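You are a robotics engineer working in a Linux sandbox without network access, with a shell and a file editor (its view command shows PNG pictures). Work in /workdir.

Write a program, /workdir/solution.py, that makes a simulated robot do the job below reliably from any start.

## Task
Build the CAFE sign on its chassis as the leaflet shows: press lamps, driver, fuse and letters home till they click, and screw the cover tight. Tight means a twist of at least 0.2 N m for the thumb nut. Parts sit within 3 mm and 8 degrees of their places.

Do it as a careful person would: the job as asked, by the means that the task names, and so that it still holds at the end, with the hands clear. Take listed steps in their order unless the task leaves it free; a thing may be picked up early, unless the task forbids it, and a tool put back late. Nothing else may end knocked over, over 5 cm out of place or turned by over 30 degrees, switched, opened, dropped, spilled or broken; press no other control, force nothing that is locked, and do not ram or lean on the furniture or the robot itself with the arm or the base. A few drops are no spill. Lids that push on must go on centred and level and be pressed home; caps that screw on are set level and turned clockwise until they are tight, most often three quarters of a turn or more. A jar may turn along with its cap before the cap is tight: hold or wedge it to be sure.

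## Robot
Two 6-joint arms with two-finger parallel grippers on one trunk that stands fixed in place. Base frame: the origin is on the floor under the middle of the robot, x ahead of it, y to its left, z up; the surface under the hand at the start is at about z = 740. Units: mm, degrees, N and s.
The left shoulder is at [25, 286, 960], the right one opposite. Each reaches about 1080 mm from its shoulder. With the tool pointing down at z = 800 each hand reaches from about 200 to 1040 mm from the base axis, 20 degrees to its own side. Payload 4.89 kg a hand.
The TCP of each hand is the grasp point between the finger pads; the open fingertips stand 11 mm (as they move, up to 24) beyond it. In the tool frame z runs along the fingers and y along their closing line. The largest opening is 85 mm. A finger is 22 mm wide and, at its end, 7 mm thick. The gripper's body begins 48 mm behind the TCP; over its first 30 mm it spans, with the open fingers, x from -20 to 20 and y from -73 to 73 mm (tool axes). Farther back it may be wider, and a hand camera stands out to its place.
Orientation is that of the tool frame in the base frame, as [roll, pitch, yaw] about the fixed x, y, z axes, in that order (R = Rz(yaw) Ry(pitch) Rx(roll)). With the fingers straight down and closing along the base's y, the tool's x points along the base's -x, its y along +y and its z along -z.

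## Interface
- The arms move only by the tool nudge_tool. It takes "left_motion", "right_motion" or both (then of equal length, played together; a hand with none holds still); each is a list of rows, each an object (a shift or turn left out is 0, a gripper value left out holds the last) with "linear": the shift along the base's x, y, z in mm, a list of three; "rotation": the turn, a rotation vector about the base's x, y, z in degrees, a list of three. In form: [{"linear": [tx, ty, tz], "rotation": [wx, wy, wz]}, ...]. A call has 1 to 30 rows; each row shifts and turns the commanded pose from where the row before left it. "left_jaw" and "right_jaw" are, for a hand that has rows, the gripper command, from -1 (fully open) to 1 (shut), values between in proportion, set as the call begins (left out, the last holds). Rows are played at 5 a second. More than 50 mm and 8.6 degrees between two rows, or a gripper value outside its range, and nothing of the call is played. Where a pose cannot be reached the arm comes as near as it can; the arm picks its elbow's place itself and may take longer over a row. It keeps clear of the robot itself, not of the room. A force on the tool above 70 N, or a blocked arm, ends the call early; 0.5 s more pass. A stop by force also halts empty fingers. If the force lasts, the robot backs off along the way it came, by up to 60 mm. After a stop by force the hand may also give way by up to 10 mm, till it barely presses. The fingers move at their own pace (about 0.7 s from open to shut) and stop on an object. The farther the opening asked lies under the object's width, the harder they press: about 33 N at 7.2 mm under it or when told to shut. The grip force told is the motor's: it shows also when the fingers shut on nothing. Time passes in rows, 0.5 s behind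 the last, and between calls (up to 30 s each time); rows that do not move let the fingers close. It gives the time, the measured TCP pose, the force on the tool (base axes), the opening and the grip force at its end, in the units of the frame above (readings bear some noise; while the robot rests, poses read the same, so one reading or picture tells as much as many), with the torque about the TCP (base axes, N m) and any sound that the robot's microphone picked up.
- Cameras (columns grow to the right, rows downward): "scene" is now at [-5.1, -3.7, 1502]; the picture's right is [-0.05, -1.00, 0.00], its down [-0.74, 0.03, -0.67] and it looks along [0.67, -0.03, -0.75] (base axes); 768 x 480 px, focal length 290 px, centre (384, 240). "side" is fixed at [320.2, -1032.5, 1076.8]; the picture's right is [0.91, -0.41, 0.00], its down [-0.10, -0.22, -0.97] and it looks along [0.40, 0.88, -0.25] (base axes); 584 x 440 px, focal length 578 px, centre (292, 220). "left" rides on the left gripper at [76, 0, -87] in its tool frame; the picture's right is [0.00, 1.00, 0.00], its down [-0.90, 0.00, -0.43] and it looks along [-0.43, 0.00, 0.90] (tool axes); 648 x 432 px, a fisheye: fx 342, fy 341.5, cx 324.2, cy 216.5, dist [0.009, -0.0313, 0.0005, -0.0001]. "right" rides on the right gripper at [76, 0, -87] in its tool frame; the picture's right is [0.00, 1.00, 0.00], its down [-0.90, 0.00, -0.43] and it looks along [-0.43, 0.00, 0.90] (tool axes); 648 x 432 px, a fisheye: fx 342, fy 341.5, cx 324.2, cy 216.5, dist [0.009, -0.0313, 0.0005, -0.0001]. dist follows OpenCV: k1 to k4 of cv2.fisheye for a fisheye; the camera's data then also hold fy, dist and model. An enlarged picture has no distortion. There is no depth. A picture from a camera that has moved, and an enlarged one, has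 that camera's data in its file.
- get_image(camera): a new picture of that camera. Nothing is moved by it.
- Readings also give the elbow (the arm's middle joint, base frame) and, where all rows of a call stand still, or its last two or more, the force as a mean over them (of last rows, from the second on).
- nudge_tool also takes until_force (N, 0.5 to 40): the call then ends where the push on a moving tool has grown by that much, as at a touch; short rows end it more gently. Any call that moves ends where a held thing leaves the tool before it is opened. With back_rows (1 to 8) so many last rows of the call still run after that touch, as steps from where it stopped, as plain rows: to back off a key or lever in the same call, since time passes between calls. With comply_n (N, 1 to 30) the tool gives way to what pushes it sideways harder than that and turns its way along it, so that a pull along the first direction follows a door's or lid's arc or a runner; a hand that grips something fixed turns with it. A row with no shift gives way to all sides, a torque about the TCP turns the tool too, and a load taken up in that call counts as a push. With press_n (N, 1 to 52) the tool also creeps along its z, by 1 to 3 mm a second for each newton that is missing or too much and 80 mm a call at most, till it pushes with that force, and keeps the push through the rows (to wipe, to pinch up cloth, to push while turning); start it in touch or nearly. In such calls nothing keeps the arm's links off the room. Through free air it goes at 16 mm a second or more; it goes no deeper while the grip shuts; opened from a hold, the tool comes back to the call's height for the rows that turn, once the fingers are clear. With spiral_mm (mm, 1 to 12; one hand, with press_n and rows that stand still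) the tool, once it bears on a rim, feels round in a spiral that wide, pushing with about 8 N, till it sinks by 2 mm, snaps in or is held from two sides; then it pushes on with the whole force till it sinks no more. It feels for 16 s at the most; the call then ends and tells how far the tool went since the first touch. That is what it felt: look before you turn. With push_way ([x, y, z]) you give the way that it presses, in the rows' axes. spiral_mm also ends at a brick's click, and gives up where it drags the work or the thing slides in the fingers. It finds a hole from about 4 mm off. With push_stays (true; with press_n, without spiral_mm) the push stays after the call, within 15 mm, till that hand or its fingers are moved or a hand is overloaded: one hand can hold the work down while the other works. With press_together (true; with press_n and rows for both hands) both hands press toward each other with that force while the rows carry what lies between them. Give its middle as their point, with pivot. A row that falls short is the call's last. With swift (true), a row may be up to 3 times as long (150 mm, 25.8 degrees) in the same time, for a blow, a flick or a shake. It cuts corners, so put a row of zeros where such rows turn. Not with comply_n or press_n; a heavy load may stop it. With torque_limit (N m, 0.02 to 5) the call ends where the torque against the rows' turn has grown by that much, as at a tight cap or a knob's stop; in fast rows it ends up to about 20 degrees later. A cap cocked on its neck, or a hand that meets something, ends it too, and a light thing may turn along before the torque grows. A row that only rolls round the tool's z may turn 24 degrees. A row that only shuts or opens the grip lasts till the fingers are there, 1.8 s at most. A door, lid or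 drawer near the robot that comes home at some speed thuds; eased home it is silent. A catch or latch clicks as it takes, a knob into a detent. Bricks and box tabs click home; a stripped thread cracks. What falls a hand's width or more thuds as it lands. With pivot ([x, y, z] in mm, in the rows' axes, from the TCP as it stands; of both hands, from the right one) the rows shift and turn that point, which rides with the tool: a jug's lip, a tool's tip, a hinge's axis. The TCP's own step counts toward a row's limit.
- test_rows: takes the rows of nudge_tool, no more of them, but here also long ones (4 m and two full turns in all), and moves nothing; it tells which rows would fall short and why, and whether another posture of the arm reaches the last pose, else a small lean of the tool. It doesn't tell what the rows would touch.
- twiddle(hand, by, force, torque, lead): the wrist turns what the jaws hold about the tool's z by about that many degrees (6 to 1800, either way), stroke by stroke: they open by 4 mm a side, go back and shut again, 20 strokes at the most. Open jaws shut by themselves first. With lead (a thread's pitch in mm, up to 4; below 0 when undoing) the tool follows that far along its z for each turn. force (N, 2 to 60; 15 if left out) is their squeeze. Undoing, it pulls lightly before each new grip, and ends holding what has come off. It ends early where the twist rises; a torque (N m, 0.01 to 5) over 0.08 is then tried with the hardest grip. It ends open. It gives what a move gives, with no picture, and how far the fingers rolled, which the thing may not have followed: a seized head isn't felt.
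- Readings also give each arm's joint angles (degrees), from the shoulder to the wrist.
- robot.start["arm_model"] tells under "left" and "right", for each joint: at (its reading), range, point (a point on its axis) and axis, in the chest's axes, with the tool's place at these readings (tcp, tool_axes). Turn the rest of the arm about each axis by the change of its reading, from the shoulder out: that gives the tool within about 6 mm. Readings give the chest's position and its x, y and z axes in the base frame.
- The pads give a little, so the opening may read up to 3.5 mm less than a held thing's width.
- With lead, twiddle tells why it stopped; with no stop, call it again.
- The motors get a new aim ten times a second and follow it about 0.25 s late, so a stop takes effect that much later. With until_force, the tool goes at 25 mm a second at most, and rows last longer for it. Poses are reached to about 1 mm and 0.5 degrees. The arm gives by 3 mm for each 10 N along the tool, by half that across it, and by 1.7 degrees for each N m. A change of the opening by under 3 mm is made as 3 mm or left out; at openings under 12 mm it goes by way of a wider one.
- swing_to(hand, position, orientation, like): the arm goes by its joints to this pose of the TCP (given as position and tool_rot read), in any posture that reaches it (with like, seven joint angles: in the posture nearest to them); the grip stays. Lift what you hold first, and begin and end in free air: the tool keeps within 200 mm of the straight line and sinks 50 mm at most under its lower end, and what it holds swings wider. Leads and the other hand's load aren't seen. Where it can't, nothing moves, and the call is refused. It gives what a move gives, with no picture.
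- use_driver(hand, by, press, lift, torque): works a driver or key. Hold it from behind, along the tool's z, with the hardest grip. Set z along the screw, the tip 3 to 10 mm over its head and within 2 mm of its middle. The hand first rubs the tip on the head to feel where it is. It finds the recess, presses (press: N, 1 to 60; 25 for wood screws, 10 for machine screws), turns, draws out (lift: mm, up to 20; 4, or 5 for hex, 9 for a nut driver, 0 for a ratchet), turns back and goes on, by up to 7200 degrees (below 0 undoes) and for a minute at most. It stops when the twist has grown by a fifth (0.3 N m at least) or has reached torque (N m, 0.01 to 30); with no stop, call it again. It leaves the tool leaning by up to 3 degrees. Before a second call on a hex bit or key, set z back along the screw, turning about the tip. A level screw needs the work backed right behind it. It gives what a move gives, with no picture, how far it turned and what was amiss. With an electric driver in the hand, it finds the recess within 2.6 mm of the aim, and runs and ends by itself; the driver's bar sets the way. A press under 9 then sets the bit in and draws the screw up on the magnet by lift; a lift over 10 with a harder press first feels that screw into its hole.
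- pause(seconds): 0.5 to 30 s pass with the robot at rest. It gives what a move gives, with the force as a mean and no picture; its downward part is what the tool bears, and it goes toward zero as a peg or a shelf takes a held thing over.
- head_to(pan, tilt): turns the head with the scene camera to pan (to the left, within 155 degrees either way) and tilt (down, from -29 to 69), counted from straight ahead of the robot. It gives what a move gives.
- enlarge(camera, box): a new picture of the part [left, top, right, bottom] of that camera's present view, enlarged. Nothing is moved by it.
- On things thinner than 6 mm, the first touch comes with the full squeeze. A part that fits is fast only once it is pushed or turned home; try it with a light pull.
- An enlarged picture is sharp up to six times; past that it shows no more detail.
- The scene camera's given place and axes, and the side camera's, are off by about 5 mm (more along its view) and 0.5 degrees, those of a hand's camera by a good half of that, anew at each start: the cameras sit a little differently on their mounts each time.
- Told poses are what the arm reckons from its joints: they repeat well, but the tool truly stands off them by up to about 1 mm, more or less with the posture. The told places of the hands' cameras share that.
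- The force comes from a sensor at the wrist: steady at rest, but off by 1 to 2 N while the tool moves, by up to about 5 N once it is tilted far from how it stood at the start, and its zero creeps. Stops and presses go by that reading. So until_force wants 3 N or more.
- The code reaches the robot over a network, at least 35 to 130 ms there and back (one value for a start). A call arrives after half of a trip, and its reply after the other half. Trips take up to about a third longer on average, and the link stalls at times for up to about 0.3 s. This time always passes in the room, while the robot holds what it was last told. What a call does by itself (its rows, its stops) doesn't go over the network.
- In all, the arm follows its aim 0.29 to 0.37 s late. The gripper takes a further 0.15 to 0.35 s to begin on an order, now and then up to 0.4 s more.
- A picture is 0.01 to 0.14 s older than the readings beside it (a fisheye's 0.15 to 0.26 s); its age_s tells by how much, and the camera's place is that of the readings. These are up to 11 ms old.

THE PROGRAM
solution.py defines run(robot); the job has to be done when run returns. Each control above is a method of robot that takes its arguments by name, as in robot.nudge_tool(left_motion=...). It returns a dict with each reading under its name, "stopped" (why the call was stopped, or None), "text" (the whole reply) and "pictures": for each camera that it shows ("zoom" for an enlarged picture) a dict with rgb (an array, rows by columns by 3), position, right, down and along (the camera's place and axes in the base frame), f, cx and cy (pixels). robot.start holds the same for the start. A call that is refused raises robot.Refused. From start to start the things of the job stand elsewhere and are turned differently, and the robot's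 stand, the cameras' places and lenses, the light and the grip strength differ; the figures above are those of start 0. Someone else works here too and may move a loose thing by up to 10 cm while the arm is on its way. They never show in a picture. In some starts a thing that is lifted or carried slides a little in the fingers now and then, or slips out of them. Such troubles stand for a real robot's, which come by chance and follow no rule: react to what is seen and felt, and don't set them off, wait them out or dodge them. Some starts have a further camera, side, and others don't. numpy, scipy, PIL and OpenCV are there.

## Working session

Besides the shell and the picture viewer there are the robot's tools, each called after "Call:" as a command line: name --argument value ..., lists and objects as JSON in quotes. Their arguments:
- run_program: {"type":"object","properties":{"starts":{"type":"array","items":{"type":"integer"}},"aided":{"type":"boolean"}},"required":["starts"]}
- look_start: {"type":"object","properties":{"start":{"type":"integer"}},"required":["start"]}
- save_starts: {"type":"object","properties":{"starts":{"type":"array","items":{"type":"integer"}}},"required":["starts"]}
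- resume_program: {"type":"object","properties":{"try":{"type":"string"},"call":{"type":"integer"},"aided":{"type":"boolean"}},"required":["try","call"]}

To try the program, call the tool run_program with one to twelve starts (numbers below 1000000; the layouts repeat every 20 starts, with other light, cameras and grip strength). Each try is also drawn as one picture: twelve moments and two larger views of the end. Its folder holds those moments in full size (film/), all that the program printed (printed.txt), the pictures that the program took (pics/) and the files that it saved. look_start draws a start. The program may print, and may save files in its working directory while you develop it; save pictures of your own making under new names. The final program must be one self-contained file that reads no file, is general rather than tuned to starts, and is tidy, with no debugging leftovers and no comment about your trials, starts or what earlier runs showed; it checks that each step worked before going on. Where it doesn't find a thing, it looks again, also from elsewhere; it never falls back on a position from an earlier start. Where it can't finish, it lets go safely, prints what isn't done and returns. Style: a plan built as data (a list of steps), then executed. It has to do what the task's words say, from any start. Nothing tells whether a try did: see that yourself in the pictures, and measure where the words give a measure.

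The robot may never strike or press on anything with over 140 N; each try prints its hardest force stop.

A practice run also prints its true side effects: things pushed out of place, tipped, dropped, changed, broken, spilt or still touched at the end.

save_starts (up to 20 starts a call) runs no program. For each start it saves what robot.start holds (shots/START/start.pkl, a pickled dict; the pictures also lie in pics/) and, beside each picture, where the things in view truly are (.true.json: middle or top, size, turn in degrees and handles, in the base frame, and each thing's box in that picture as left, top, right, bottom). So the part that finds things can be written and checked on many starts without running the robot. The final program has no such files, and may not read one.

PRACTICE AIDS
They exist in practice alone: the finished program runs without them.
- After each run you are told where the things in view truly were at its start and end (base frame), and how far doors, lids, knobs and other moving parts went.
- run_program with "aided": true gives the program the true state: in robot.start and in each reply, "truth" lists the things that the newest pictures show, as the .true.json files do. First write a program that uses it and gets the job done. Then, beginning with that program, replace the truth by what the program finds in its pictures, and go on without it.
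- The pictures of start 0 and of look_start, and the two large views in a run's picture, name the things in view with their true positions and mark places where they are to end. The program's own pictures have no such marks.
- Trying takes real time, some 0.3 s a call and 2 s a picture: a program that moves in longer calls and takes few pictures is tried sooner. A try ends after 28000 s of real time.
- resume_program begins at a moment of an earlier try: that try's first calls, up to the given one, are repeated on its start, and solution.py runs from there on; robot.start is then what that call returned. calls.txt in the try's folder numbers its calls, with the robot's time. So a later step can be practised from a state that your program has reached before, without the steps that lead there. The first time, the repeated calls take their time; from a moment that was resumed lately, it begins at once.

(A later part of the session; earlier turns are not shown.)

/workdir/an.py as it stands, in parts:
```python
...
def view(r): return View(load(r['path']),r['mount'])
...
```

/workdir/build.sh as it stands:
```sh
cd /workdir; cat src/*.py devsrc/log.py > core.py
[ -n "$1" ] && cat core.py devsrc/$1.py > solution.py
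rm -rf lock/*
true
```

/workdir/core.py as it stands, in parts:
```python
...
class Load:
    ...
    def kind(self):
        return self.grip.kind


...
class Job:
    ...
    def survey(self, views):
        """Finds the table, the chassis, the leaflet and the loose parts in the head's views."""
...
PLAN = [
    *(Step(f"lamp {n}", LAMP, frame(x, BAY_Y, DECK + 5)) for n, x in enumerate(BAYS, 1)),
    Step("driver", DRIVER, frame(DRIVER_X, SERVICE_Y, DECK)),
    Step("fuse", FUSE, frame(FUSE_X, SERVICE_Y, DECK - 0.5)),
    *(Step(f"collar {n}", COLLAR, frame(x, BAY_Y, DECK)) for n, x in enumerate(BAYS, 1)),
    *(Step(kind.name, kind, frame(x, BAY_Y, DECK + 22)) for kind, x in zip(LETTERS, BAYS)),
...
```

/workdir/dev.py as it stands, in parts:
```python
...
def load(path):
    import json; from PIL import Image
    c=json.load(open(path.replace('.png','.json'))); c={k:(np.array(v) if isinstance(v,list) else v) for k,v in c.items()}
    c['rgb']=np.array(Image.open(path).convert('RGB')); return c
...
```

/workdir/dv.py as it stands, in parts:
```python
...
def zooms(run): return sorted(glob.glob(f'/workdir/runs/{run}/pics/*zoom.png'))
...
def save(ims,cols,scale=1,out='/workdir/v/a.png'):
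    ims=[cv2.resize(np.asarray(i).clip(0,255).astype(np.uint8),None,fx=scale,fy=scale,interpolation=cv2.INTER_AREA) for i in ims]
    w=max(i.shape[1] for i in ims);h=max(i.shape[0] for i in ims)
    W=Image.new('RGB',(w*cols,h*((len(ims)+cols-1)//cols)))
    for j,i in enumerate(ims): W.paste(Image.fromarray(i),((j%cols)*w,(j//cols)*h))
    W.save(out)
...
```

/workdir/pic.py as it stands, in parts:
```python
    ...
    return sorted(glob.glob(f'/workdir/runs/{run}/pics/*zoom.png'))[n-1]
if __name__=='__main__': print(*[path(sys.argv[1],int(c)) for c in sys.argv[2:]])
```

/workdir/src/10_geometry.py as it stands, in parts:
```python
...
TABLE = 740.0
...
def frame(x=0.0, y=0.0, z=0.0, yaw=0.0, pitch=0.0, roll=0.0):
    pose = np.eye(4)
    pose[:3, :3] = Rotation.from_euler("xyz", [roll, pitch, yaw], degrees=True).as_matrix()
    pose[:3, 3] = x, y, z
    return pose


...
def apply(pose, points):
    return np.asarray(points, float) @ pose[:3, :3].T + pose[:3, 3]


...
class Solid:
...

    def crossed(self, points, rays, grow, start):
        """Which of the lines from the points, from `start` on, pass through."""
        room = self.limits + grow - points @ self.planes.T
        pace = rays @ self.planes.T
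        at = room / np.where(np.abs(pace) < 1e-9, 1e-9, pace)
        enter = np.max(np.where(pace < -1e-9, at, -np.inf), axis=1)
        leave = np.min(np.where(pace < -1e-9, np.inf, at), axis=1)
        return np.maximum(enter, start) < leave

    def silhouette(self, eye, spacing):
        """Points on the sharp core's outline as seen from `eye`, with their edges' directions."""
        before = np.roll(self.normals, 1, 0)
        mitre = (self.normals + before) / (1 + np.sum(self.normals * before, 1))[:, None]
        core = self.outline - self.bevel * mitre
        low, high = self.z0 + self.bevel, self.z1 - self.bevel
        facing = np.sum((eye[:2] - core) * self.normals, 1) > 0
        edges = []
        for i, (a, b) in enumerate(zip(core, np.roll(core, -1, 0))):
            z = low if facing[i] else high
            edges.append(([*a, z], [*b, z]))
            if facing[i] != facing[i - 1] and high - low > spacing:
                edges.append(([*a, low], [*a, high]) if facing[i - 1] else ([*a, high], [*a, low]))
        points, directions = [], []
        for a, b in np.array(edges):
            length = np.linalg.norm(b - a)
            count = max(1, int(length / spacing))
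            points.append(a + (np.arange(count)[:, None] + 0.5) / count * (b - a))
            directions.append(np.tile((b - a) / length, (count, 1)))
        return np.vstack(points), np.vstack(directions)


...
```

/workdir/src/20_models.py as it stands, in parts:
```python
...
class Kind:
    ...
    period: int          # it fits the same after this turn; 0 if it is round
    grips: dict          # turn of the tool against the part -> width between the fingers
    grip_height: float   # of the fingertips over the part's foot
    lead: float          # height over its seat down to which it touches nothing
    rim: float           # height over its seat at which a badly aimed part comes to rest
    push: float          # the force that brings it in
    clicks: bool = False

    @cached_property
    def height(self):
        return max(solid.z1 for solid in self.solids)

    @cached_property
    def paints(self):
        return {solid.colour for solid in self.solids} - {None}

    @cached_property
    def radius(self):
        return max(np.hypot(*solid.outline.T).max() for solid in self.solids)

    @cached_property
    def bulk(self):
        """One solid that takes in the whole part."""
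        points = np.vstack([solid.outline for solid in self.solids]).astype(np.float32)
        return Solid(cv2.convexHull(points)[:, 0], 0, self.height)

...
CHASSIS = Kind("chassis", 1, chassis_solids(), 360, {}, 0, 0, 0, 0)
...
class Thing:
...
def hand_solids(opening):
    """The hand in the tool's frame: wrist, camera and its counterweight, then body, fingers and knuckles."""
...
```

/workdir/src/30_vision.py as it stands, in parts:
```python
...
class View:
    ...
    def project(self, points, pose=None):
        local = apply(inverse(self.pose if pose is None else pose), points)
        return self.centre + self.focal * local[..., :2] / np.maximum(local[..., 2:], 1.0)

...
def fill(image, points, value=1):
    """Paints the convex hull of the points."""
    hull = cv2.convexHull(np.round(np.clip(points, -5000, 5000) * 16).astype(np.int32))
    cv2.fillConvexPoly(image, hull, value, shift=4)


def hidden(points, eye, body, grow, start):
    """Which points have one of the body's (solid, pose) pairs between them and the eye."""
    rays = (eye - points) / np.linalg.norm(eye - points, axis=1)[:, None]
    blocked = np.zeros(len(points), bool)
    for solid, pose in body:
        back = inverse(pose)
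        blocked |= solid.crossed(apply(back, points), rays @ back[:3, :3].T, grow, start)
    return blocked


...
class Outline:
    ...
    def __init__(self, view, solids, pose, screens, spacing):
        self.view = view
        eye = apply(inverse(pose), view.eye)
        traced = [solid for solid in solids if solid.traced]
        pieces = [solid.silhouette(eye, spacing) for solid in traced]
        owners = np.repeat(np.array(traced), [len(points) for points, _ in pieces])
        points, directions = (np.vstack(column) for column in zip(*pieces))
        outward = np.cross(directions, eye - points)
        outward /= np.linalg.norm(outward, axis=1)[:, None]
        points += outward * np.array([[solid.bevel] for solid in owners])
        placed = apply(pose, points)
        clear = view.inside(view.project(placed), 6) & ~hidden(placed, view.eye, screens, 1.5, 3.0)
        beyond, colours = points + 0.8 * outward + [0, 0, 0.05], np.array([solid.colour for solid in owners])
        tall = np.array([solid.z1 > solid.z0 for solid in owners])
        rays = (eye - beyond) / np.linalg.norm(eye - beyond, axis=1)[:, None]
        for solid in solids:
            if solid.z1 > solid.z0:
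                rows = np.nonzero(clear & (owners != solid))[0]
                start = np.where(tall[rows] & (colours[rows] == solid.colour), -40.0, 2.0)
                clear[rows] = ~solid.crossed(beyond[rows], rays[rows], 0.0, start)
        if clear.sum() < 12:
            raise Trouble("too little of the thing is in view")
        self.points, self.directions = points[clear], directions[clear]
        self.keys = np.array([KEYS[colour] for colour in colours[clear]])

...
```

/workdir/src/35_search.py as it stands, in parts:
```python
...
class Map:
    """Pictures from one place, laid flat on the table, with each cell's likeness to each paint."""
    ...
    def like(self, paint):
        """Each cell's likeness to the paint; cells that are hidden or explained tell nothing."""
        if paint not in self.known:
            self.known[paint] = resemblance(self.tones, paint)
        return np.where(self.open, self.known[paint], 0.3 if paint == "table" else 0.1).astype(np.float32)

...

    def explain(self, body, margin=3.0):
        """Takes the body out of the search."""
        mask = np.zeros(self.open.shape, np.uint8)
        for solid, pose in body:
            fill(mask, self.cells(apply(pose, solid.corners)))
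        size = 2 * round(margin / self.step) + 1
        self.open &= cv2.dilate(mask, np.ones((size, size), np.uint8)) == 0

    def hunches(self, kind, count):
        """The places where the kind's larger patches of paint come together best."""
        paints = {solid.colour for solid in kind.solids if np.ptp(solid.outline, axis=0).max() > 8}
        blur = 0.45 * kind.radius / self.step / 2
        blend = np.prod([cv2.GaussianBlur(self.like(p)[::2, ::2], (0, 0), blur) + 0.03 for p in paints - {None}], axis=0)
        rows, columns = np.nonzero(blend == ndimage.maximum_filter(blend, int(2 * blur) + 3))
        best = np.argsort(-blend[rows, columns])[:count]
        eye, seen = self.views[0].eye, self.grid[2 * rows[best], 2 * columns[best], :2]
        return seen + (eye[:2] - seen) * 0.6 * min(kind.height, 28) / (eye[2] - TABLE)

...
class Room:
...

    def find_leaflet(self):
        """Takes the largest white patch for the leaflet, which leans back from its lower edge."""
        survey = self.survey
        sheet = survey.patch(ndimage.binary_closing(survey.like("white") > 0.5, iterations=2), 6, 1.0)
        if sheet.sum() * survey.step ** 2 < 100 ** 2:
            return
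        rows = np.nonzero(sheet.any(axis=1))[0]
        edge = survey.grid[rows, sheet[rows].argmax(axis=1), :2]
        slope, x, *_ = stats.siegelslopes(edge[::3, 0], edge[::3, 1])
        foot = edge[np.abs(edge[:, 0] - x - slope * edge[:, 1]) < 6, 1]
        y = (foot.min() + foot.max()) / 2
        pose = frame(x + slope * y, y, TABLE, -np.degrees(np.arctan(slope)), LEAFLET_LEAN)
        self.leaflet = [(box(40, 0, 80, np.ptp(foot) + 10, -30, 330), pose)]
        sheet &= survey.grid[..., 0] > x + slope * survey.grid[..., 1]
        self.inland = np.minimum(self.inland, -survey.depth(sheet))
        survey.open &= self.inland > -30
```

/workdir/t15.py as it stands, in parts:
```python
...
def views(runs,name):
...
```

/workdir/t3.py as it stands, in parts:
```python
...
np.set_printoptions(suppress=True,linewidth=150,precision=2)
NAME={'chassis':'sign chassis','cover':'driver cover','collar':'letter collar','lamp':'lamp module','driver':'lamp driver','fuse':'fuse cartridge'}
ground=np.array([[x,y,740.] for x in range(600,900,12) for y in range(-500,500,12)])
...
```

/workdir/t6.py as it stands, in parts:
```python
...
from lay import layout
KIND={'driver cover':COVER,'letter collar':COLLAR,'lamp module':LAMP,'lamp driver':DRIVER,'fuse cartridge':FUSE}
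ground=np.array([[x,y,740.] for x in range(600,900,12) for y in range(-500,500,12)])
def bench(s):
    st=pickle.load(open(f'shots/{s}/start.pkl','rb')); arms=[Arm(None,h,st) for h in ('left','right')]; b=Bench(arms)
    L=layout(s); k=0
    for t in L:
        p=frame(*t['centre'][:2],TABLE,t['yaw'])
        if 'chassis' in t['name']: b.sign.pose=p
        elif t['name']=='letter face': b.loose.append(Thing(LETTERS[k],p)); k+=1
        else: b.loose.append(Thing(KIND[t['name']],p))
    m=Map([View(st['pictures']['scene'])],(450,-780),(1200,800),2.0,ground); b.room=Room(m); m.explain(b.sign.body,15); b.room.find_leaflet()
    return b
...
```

```bash
cd /workdir; cat > dd.py <<'E'
from an import *
NAME={'chassis':'sign chassis','cover':'driver cover','collar':'letter collar','lamp':'lamp module','driver':'lamp driver','fuse':'fuse cartridge'}
def drops(run):
    out=[];f=open(f'runs/{run}/drops.pkl','rb'); Z=zooms(run)
    while True:
        try: r=pickle.load(f)
        except EOFError: return out
        for v in r['views']: v['path']=Z[v['n']]
        r['run']=run
        T=[t for t in r['truth'] if t['name']==NAME.get(r['kind'],'letter face') and r['kind']!='nut']
        known=[p[:2,3] for k,p in r['loose']]+[(r['sign']@PLAN[i].seat)[:2,3] for i in r['seated']]
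        T=[t for t in T if all(np.hypot(*(t['centre'][:2]-k))>7 for k in known)]
        r['true']=min(T,key=lambda t:np.hypot(*(t['centre'][:2]-r['place']))) if T else None
        out.append(r)
ALL=[r for s in (304,307,311,312) for r in drops(f'015_start{s}')]
if __name__=='__main__':
    for i,r in enumerate(ALL):
        t=r['true']; print(i,r['run'][-3:],r['kind'],r['onsign'],r['place'].round(),t and (t['centre'],t['yaw'],t['tilt'],t['foot_top_z']))
    a,b=map(int,sys.argv[1:3])
    save([cv2.putText(np.ascontiguousarray(view(r['views'][1]).rgb.astype(np.uint8)),str(i)+r['kind'],(10,40),0,1.3,(0,255,255),3) for i,r in list(enumerate(ALL))[a:b]],5,.55)
E
python3 dd.py 0 20; python3 -c "
from dd import *
print(view(ALL[0]['views'][1]).rgb.shape, view(ALL[0]['views'][1]).focal)"
```

```text
0 304 lamp False [587. 335.] ([580.0, 238.0, 748.0], -5.0, 0, [740.0, 756.0])
1 304 driver False [638. 342.] ([684.0, 502.0, 749.0], 179.0, 0, [740.0, 759.0])
2 304 fuse True [703. 181.] ([671.0, 200.0, 747.0], 12.0, 90, [739.0, 755.0])
3 304 nut False [592.  -2.] None
4 304 letter C False [ 652. -345.] ([596.0, -405.0, 750.0], 48.0, 0, [740.0, 760.0])
5 304 collar True [779. -26.] ([754.0, -19.0, 776.0], -83.0, 0, [762.0, 790.0])
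6 304 cover False [643.  68.] ([223.0, 130.0, 52.0], 46.0, 150, [4.0, 99.0])
7 304 lamp True [820. -23.] ([902.0, -67.0, 748.0], -6.0, 180, [740.0, 756.0])
8 304 nut True [780. -42.] None
9 304 letter A False [ 625. -137.] ([602.0, -166.0, 750.0], 28.0, 0, [740.0, 760.0])
10 304 collar False [637. 415.] ([692.0, 384.0, 754.0], -137.0, 180, [740.0, 768.0])
11 307 cover False [645.  33.] ([545.0, 86.0, 762.0], -46.0, 90, [740.0, 784.0])
12 307 driver False [621. -89.] ([602.0, -85.0, 766.0], -142.0, 90, [740.0, 792.0])
13 307 nut True [825. -37.] None
14 307 lamp False [ 624. -400.] ([776.0, -465.0, 748.0], -140.0, 0, [740.0, 756.0])
15 307 fuse False [ 628. -373.] ([602.0, -397.0, 751.0], -176.0, 0, [740.0, 763.0])
16 307 letter F True [823.  46.] ([805.0, 51.0, 800.0], 90.0, 0, [790.0, 811.0])
17 307 collar False [654. 305.] ([575.0, 384.0, 767.0], -135.0, 90, [740.0, 794.0])
18 307 letter C True [851. -34.] ([841.0, -33.0, 775.0], -178.0, 5, [761.0, 788.0])
19 307 nut True [808.  45.] None
20 307 lamp False [ 658. -371.] ([624.0, -406.0, 748.0], -61.0, 0, [740.0, 756.0])
21 311 nut False [ 585. -335.] None
22 311 cover False [602. -19.] ([263.0, -79.0, 51.0], -160.0, 73, [0.0, 102.0])
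23 311 lamp True [788.  42.] ([745.0, 57.0, 773.0], 42.0, 11, [762.0, 784.0])
24 311 letter A False [ 601. -363.] ([616.0, -458.0, 750.0], -73.0, 0, [740.0, 760.0])
25 311 collar False [628.  26.] ([564.0, 91.0, 767.0], -45.0, 90, [740.0, 794.0])
26 311 letter F False [ 572. -242.] ([616.0, -458.0, 750.0], -73.0, 0, [740.0, 760.0])
27 311 nut True [772.  97.] None
28 311 letter E True [788.  63.] ([892.0, 169.0, 750.0], 88.0, 0, [740.0, 760.0])
29 312 fuse False [ 587. -367.] ([522.0, -431.0, 747.0], 135.0, 90, [737.0, 757.0])
30 312 lamp False [640.  80.] ([544.0, 203.0, 748.0], -107.0, 0, [740.0, 756.0])
31 312 nut True [ 782. -126.] None
32 312 cover False [ 591. -253.] ([0.0, -435.0, 14.0], -2.0, 0, [0.0, 28.0])
33 312 driver False [581. 112.] ([548.0, -310.0, 9.0], -54.0, 0, [0.0, 19.0])
34 312 letter E True [761.  87.] ([735.0, 88.0, 772.0], -77.0, 0, [762.0, 782.0])
35 312 lamp False [646. 398.] ([641.0, 348.0, 748.0], 88.0, 180, [740.0, 756.0])
36 312 nut True [749. -67.] None
37 312 collar True [ 760. -113.] ([746.0, -116.0, 789.0], 73.0, 90, [762.0, 816.0])
38 312 lamp False [600.  -6.] ([527.0, 115.0, 748.0], -139.0, 180, [740.0, 756.0])
(648, 648, 3) 282.8
```

View /workdir/v/a.png

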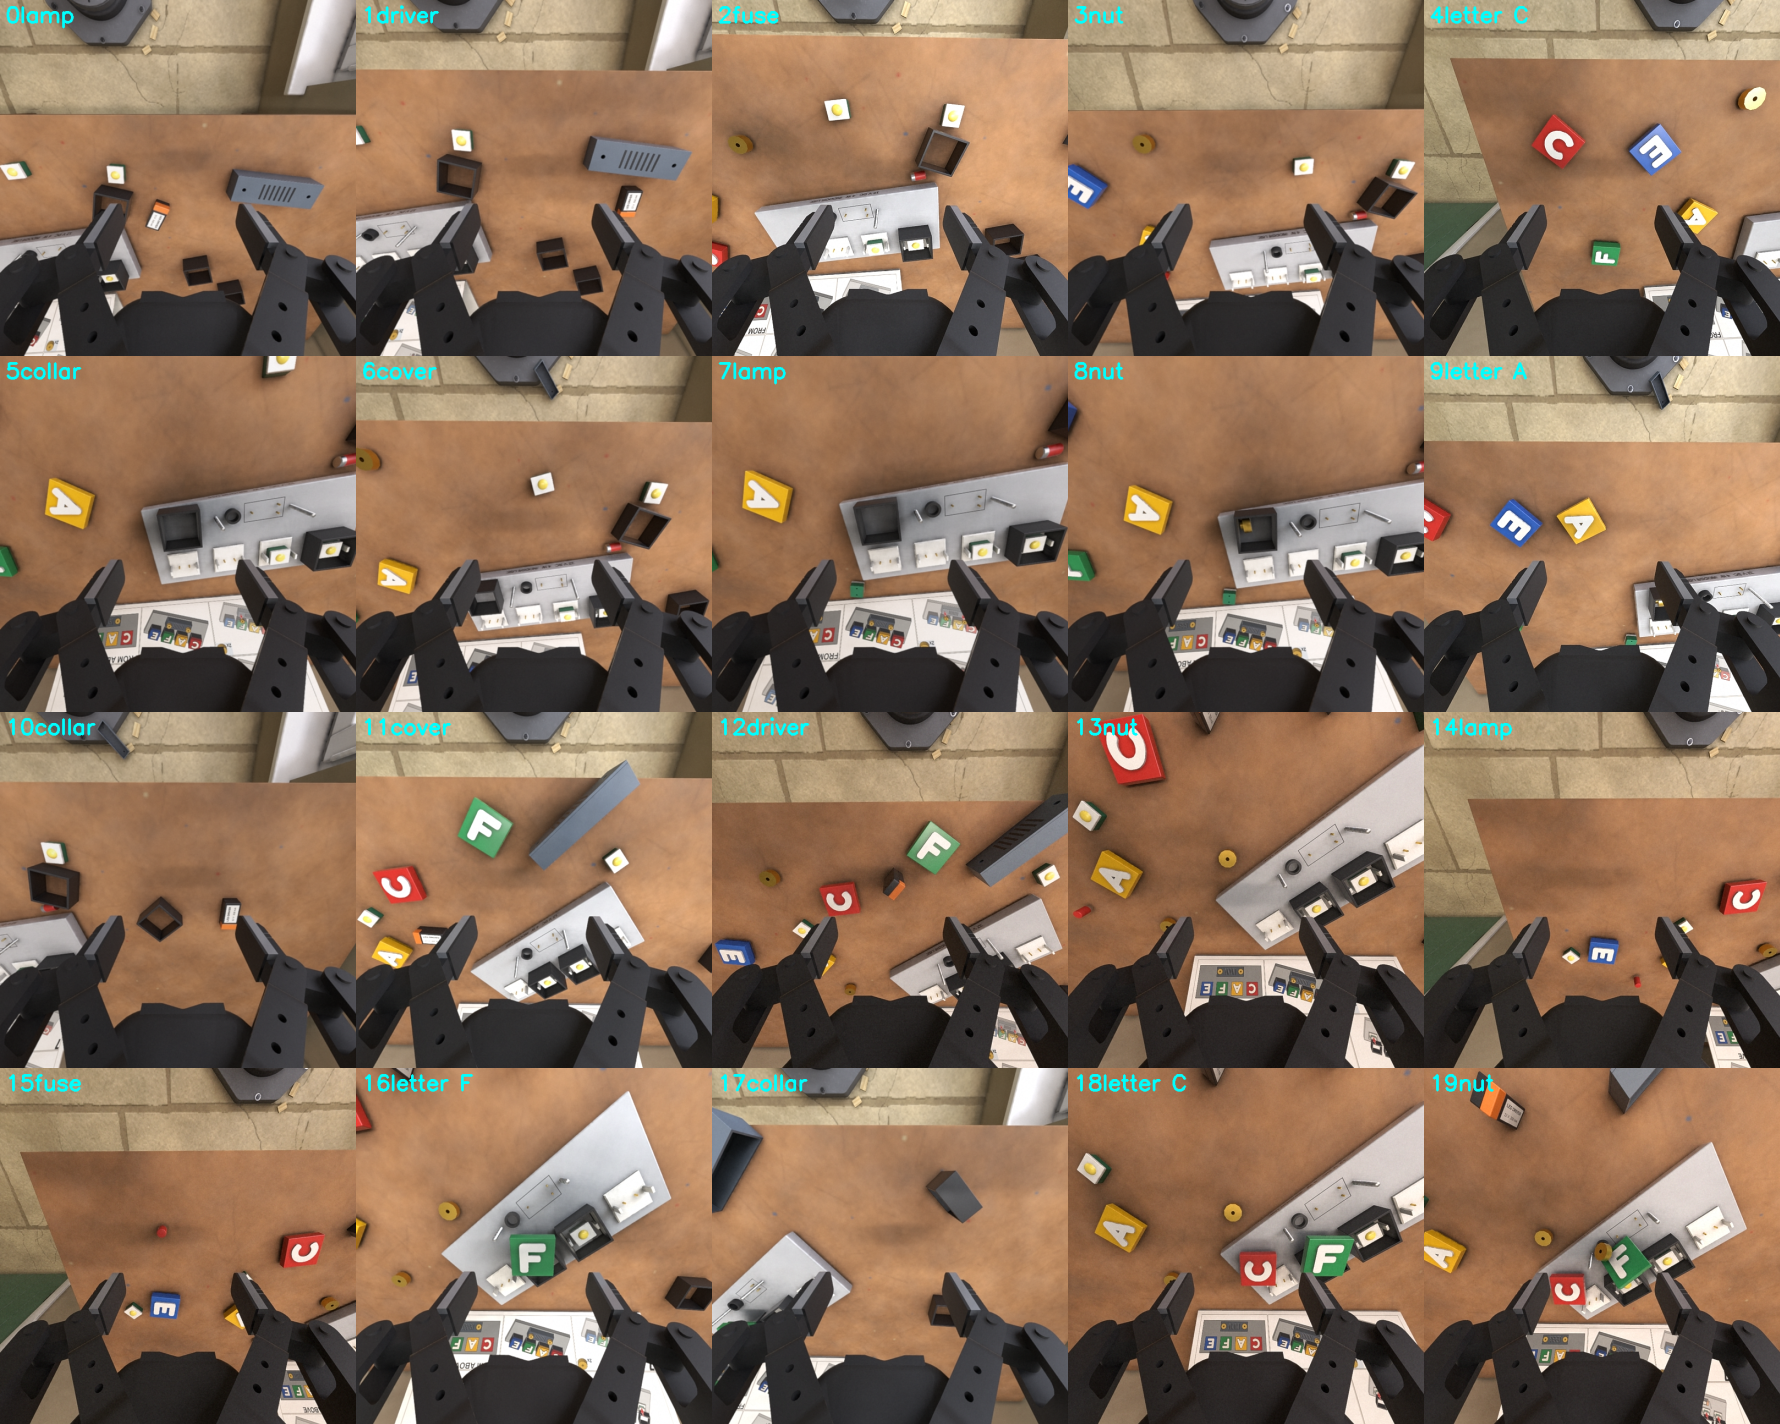

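```bash
cd /workdir; python3 - <<'E'
p='src/10_geometry.py'; s=open(p).read()
old=s[s.index('    def crossed('):s.index('    def silhouette(')]
new='''    def entry(self, points, rays, grow, start):
        """Where the lines from the points, from `start` on, are first inside; infinite for those that miss."""
        room = self.limits + grow - points @ self.planes.T
        pace = rays @ self.planes.T
        at = room / np.where(np.abs(pace) < 1e-9, 1e-9, pace)
        enter = np.maximum(np.max(np.where(pace < -1e-9, at, -np.inf), axis=1), start)
        leave = np.min(np.where(pace < -1e-9, np.inf, at), axis=1)
        return np.where(enter < leave, enter, np.inf)

'''
s=s.replace(old,new); open(p,'w').write(s)
p='src/30_vision.py'; s=open(p).read()
s=s.replace("blocked |= solid.crossed(apply(back, points), rays @ back[:3, :3].T, grow, start)","blocked |= solid.entry(apply(back, points), rays @ back[:3, :3].T, grow, start) < np.inf")
s=s.replace("clear[rows] = ~solid.crossed(beyond[rows], rays[rows], 0.0, start)","clear[rows] = solid.entry(beyond[rows], rays[rows], 0.0, start) == np.inf")
open(p,'w').write(s)
p='src/20_models.py'; s=open(p).read()
s=s.replace('''    @cached_property
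    def bulk(self):''','''    @cached_property
    def size(self):
        return np.ptp(self.bulk.corners, axis=0)

    @cached_property
    def middle(self):
        return np.array([0, 0, self.height / 2])

    @cached_property
    def bulk(self):''')
open(p,'w').write(s)
p='src/35_search.py'; s=open(p).read()
old=s[s.index('    def explain('):s.index('    def hunches(')]
new='''    def behind(self, body, margin):
        """The cells that the body takes up or hides."""
        mask = np.zeros(self.open.shape, np.uint8)
        for solid, pose in body:
            fill(mask, self.cells(apply(pose, solid.corners)))
        size = 2 * round(margin / self.step) + 1
        return cv2.dilate(mask, np.ones((size, size), np.uint8)) > 0

    def explain(self, body):
        """Takes the body out of the search."""
        self.open &= ~self.behind(body, 3.0)

    def surprise(self, paints, body):
        """For each paint, how much better it suits each cell than the table and the body do."""
        known = self.like("table")
        for paint in {solid.colour for solid, _ in body} - {None}:
            area = self.behind([pair for pair in body if pair[0].colour == paint], 2.0)
            known = np.maximum(known, self.like(paint) * area)
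        return np.dstack([((self.like(paint) if paint else 0.5) - known) * self.open for paint in paints])

'''
s=s.replace(old,new)
s=s.replace('''    def find_leaflet(self):''','''    def on_table(self, points):
        columns, rows = np.moveaxis((points[..., :2] - self.survey.low) / self.survey.step, -1, 0)
        return ndimage.map_coordinates(self.inland, [rows, columns], order=0, cval=-99) > -15

    def find_leaflet(self):''')
open(p,'w').write(s)
E
cat > src/37_fallen.py <<'E'
# ---------------------------------------------------------------- parts that have fallen

def spread(count):
    """Directions spread evenly over a sphere."""
    z, angle = np.linspace(-1, 1, count), np.arange(count) * np.pi * (3 - np.sqrt(5))
    return np.c_[np.sqrt(1 - z ** 2) * np.cos(angle), np.sqrt(1 - z ** 2) * np.sin(angle), z]


class Aspects:
    """What shows of a kind from each side: points about its middle, their paints and the area they stand for."""
    SIDES = spread(500)

    def __init__(self, kind):
        self.paints = sorted({solid.colour for solid in kind.solids}, key=str)
        codes = np.array([self.paints.index(solid.colour) for solid in kind.solids])
        scatter = stats.qmc.Halton(2, seed=0).random(700) - 0.5
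        aspects = []
        for side in self.SIDES:
            across = np.linalg.svd([side])[2][1:]
            extent = np.ptp(kind.bulk.corners @ across.T, axis=0)
            starts = kind.middle + scatter * extent @ across
            depths = np.array([solid.entry(starts, -side[None], 0.01 * (1 + index), -np.inf)
                               for index, solid in enumerate(kind.solids)])
            hits = np.nonzero(depths.min(axis=0) < np.inf)[0]
            some = np.resize(hits, 140)
            aspects.append((starts[some] - depths[:, some].min(axis=0)[:, None] * side - kind.middle,
                            codes[depths[:, some].argmin(axis=0)], np.prod(extent) * len(hits) / len(scatter)))
        self.points, self.codes, self.areas = (np.array(column) for column in zip(*aspects))
        self.surface = self.points[::5].reshape(-1, 3)[::7]


aspects_of = cache(Aspects)


class Hunt:
    """Looks for a part in any pose, in maps from several places, beside the body that is known to be there."""

    def __init__(self, kind, maps, body):
        self.kind, self.maps, self.aspects = kind, maps, aspects_of(kind)
        self.surprises = [seen.surprise(self.aspects.paints, body).astype(np.float32) for seen in maps]
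        self.random = np.random.default_rng(0)

    def blurred(self, width):
        return [cv2.GaussianBlur(image, (0, 0), width / seen.step).reshape(image.shape)
                for seen, image in zip(self.maps, self.surprises)]

    @staticmethod
    def read(seen, image, points, paints):
        cells = np.clip(np.rint(seen.cells(points)).astype(int), 0, np.array(image.shape[1::-1]) - 1)
        return image[cells[..., 1], cells[..., 0], paints]

    def hunches(self, count):
        """The places in the air where all maps show some unexplained paint of the part."""
        step = self.kind.radius / 4
        first = self.maps[0]
        axes = [np.arange(low, high, step) for low, high in zip(first.low, first.grid[-1, -1])]
        places = np.stack(np.meshgrid(*axes, np.arange(TABLE + 7, TABLE + 75, 6)), axis=-1)
        votes = 0
        for seen, image in zip(self.maps, self.surprises):
            stain = cv2.GaussianBlur(image.max(axis=2).clip(0, 1), (0, 0), 2 * step / seen.step)
            votes += np.sqrt(self.read(seen, stain[..., None], places, 0))
        peaks = votes == ndimage.maximum_filter(votes, (7, 7, 23))
        return places[peaks][np.argsort(-votes[peaks])[:count]]

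    def rate(self, images, turns, middles):
        """Lets the poses that are near the table rest on it. Gives their middles and the area they explain."""
        aspects = self.aspects
        resting = TABLE - np.min(turns[:, 2] @ aspects.surface.T, axis=1)
        middles[:, 2] = np.where(middles[:, 2] < resting + 8, resting, middles[:, 2])
        explained = 0
        for seen, image in zip(self.maps, images):
            sides = np.argmax(np.einsum("ni,nij->nj", seen.views[0].eye - middles, turns) @ aspects.SIDES.T, axis=1)
            points = aspects.points[sides] @ turns.transpose(0, 2, 1) + middles[:, None]
            explained += aspects.areas[sides] * self.read(seen, image, points, aspects.codes[sides]).mean(axis=1)
        return explained / len(images)

    def best(self):
        """The pose that explains most, found by trying many and varying the better ones."""
        radius = self.kind.radius
        middles = np.repeat(self.hunches(4), 1500, axis=0)
        turns = Rotation.random(len(middles), self.random).as_matrix()
        for share, keep, tries in zip(np.geomspace(0.3, 0.03, 14), np.geomspace(200, 8, 14).astype(int), [1] + [30] * 13):
            turns, middles = np.repeat(turns, tries, axis=0), np.repeat(middles, tries, axis=0)
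            doubt = share * self.random.random((len(turns), 1))
            turns = Rotation.from_rotvec(1.5 * doubt * self.random.normal(size=middles.shape)).as_matrix() @ turns
            middles = middles + radius * doubt * self.random.normal(size=middles.shape)
            areas = self.rate(self.blurred(0.5 + share * radius / 4), turns, middles)
            winners = np.arange(0, len(areas), tries) + areas.reshape(-1, tries).argmax(axis=1)
            winners = winners[np.argsort(-areas[winners])[:keep]]
            turns, middles, area = turns[winners], middles[winners], areas[winners[0]]
        pose = frame(*middles[0] - turns[0] @ self.kind.middle)
        pose[:3, :3] = turns[0]
        return Thing(self.kind, pose, area / self.aspects.areas.mean())


E
sh build.sh; cat > t24.py <<'E'
from dd import *
def hunt(r,reach=200,place=None,step=1.0):
    k=KN[r['kind']]; place=r['place'] if place is None else place
    t=r['true']
    body=[(s,r['sign']) for s in CHASSIS.solids]+[(s,r['sign']@PLAN[i].seat) for i in r['seated'] for s in PLAN[i].kind.solids]+[(s,p) for n,p in r['loose'] for s in KN[n].solids]
    maps=[Map([view(v)],place-reach,place+reach,step,r['ground'],[(s,v['tool']) for s in hand_solids(85)[3:]]) for v in r['views']]
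    for m in maps: m.open&=(m.grid[...,0]>495)&(m.grid[...,0]<935)
    return Hunt(k,maps,body)
def show(r,th,size=200):
    ims=[]
    for v in r['views']:
        v=view(v); c=v.project(apply(th.pose,th.kind.middle)); half=max(30,1.5*th.kind.radius*v.focal/np.linalg.norm(v.eye-th.pose[:3,3])); sc=size/2/half
        im=cv2.warpAffine(v.rgb.astype(np.uint8),np.array([[sc,0,size/2-sc*c[0]],[0,sc,size/2-sc*c[1]]]),(size,size),flags=cv2.INTER_CUBIC)
        b=th.kind.bulk; n=len(b.outline); P=((v.project(apply(th.pose,b.corners))-c)*sc+size/2).round().astype(np.int32)
        cv2.polylines(im,[P[:n]],True,(255,0,255),1,cv2.LINE_AA); cv2.polylines(im,[P[n:]],True,(0,255,255),1,cv2.LINE_AA); ims.append(im)
    return np.hstack(ims)
if __name__=='__main__':
    ims=[]
    for i in map(int,sys.argv[1:]) if sys.argv[1:] else range(len(ALL)):
        r=ALL[i]; t0=time.time(); t=r['true']
        if t and t['centre'][2]<700: continue
        near=np.array(t['centre'][:2])+[15,-10] if t else r['place']
        th=hunt(r,60 if t else 130,near).best(); m=apply(th.pose,th.kind.middle); tilt=np.degrees(np.arccos(th.pose[2,2]))
        print(i,r['kind'],round(time.time()-t0,1),'score',round(th.score,2),'tilt',round(tilt),t and t['tilt'],(m-t['centre']).round(1) if t else m.round())
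        ims.append(cv2.putText(show(r,th,150),str(i),(3,18),0,.6,(255,255,0),2))
    save(ims,4)
E
python3 t24.py
```

```text
0 lamp 2.3 score 0.87 tilt 5 0 [1.4 0.1 0.1]
1 driver 1.8 score 0.65 tilt 2 0 [ 2.6 -0.   1.4]
2 fuse 1.9 score 0.44 tilt 96 90 [-0.8  1.5  1.1]
3 nut 2.5 score 0.0 tilt 84 None [474. 120. 753.]
4 letter C 2.5 score 1.01 tilt 1 0 [-2.7  0.9  0.4]
5 collar 1.9 score 0.6 tilt 129 0 [ 1.8 -1.8 -6. ]
7 lamp 1.8 score 0.53 tilt 174 180 [ 1.7 -1.8 -0.1]
8 nut 1.9 score 0.19 tilt 66 None [737. -36. 775.]
9 letter A 1.9 score 0.69 tilt 3 0 [-1.   0.7  1.7]
10 collar 1.3 score 0.43 tilt 1 180 [ 2.6 -0.6  0.5]
11 cover 2.4 score 1.12 tilt 113 90 [-74.9  28.8  58.2]
12 driver 1.3 score 0.33 tilt 92 90 [-1.9 -0.3  0.9]
13 nut 1.9 score 0.62 tilt 159 None [758. -72. 751.]
14 lamp 1.6 score 0.92 tilt 2 0 [-1.4  0.4 -0.4]
15 fuse 1.8 score 0.49 tilt 6 0 [-1.6 -0.4  1.2]
16 letter F 2.2 score 0.38 tilt 49 0 [ 5.2 -1.3  6.5]
17 collar 1.6 score 0.74 tilt 91 90 [2.  1.4 2.4]
18 letter C 1.6 score 0.61 tilt 4 5 [-1.7  0.1  0.2]
19 nut 1.7 score 0.83 tilt 137 None [758. -70. 754.]
20 lamp 1.6 score 0.87 tilt 3 0 [-1.1  0.8  0. ]
21 nut 2.0 score 0.29 tilt 91 None [ 532. -314.  753.]
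23 lamp 1.8 score 0.11 tilt 12 11 [ 2.1 -1.  -1.7]
24 letter A 1.4 score 0.85 tilt 2 0 [-0.3 -1.4  1. ]
25 collar 1.4 score 0.75 tilt 90 90 [1.7 1.8 0.9]
26 letter F 1.4 score 0.11 tilt 4 0 [-0.5 -2.   2.1]
27 nut 2.0 score 0.29 tilt 103 None [764.  60. 778.]
28 letter E 2.1 score 0.59 tilt 3 0 [ 0.6 -2.4  1.9]
29 fuse 1.6 score 0.71 tilt 90 90 [2.1 0.3 0. ]
30 lamp 1.6 score 0.64 tilt 9 0 [-1.9 -1.1  1. ]
31 nut 1.9 score 0.64 tilt 151 None [ 704. -145.  770.]
34 letter E 1.4 score 0.48 tilt 4 0 [1.5 0.7 1.7]
35 lamp 1.5 score 0.58 tilt 168 180 [0.1 0.2 1.7]
36 nut 1.6 score 0.68 tilt 148 None [ 705. -146.  768.]
37 collar 1.4 score 0.67 tilt 89 90 [ 1.8  0.7 -3.2]
38 lamp 1.5 score 0.31 tilt 165 180 [-0.9 -0.7  2.7]
```

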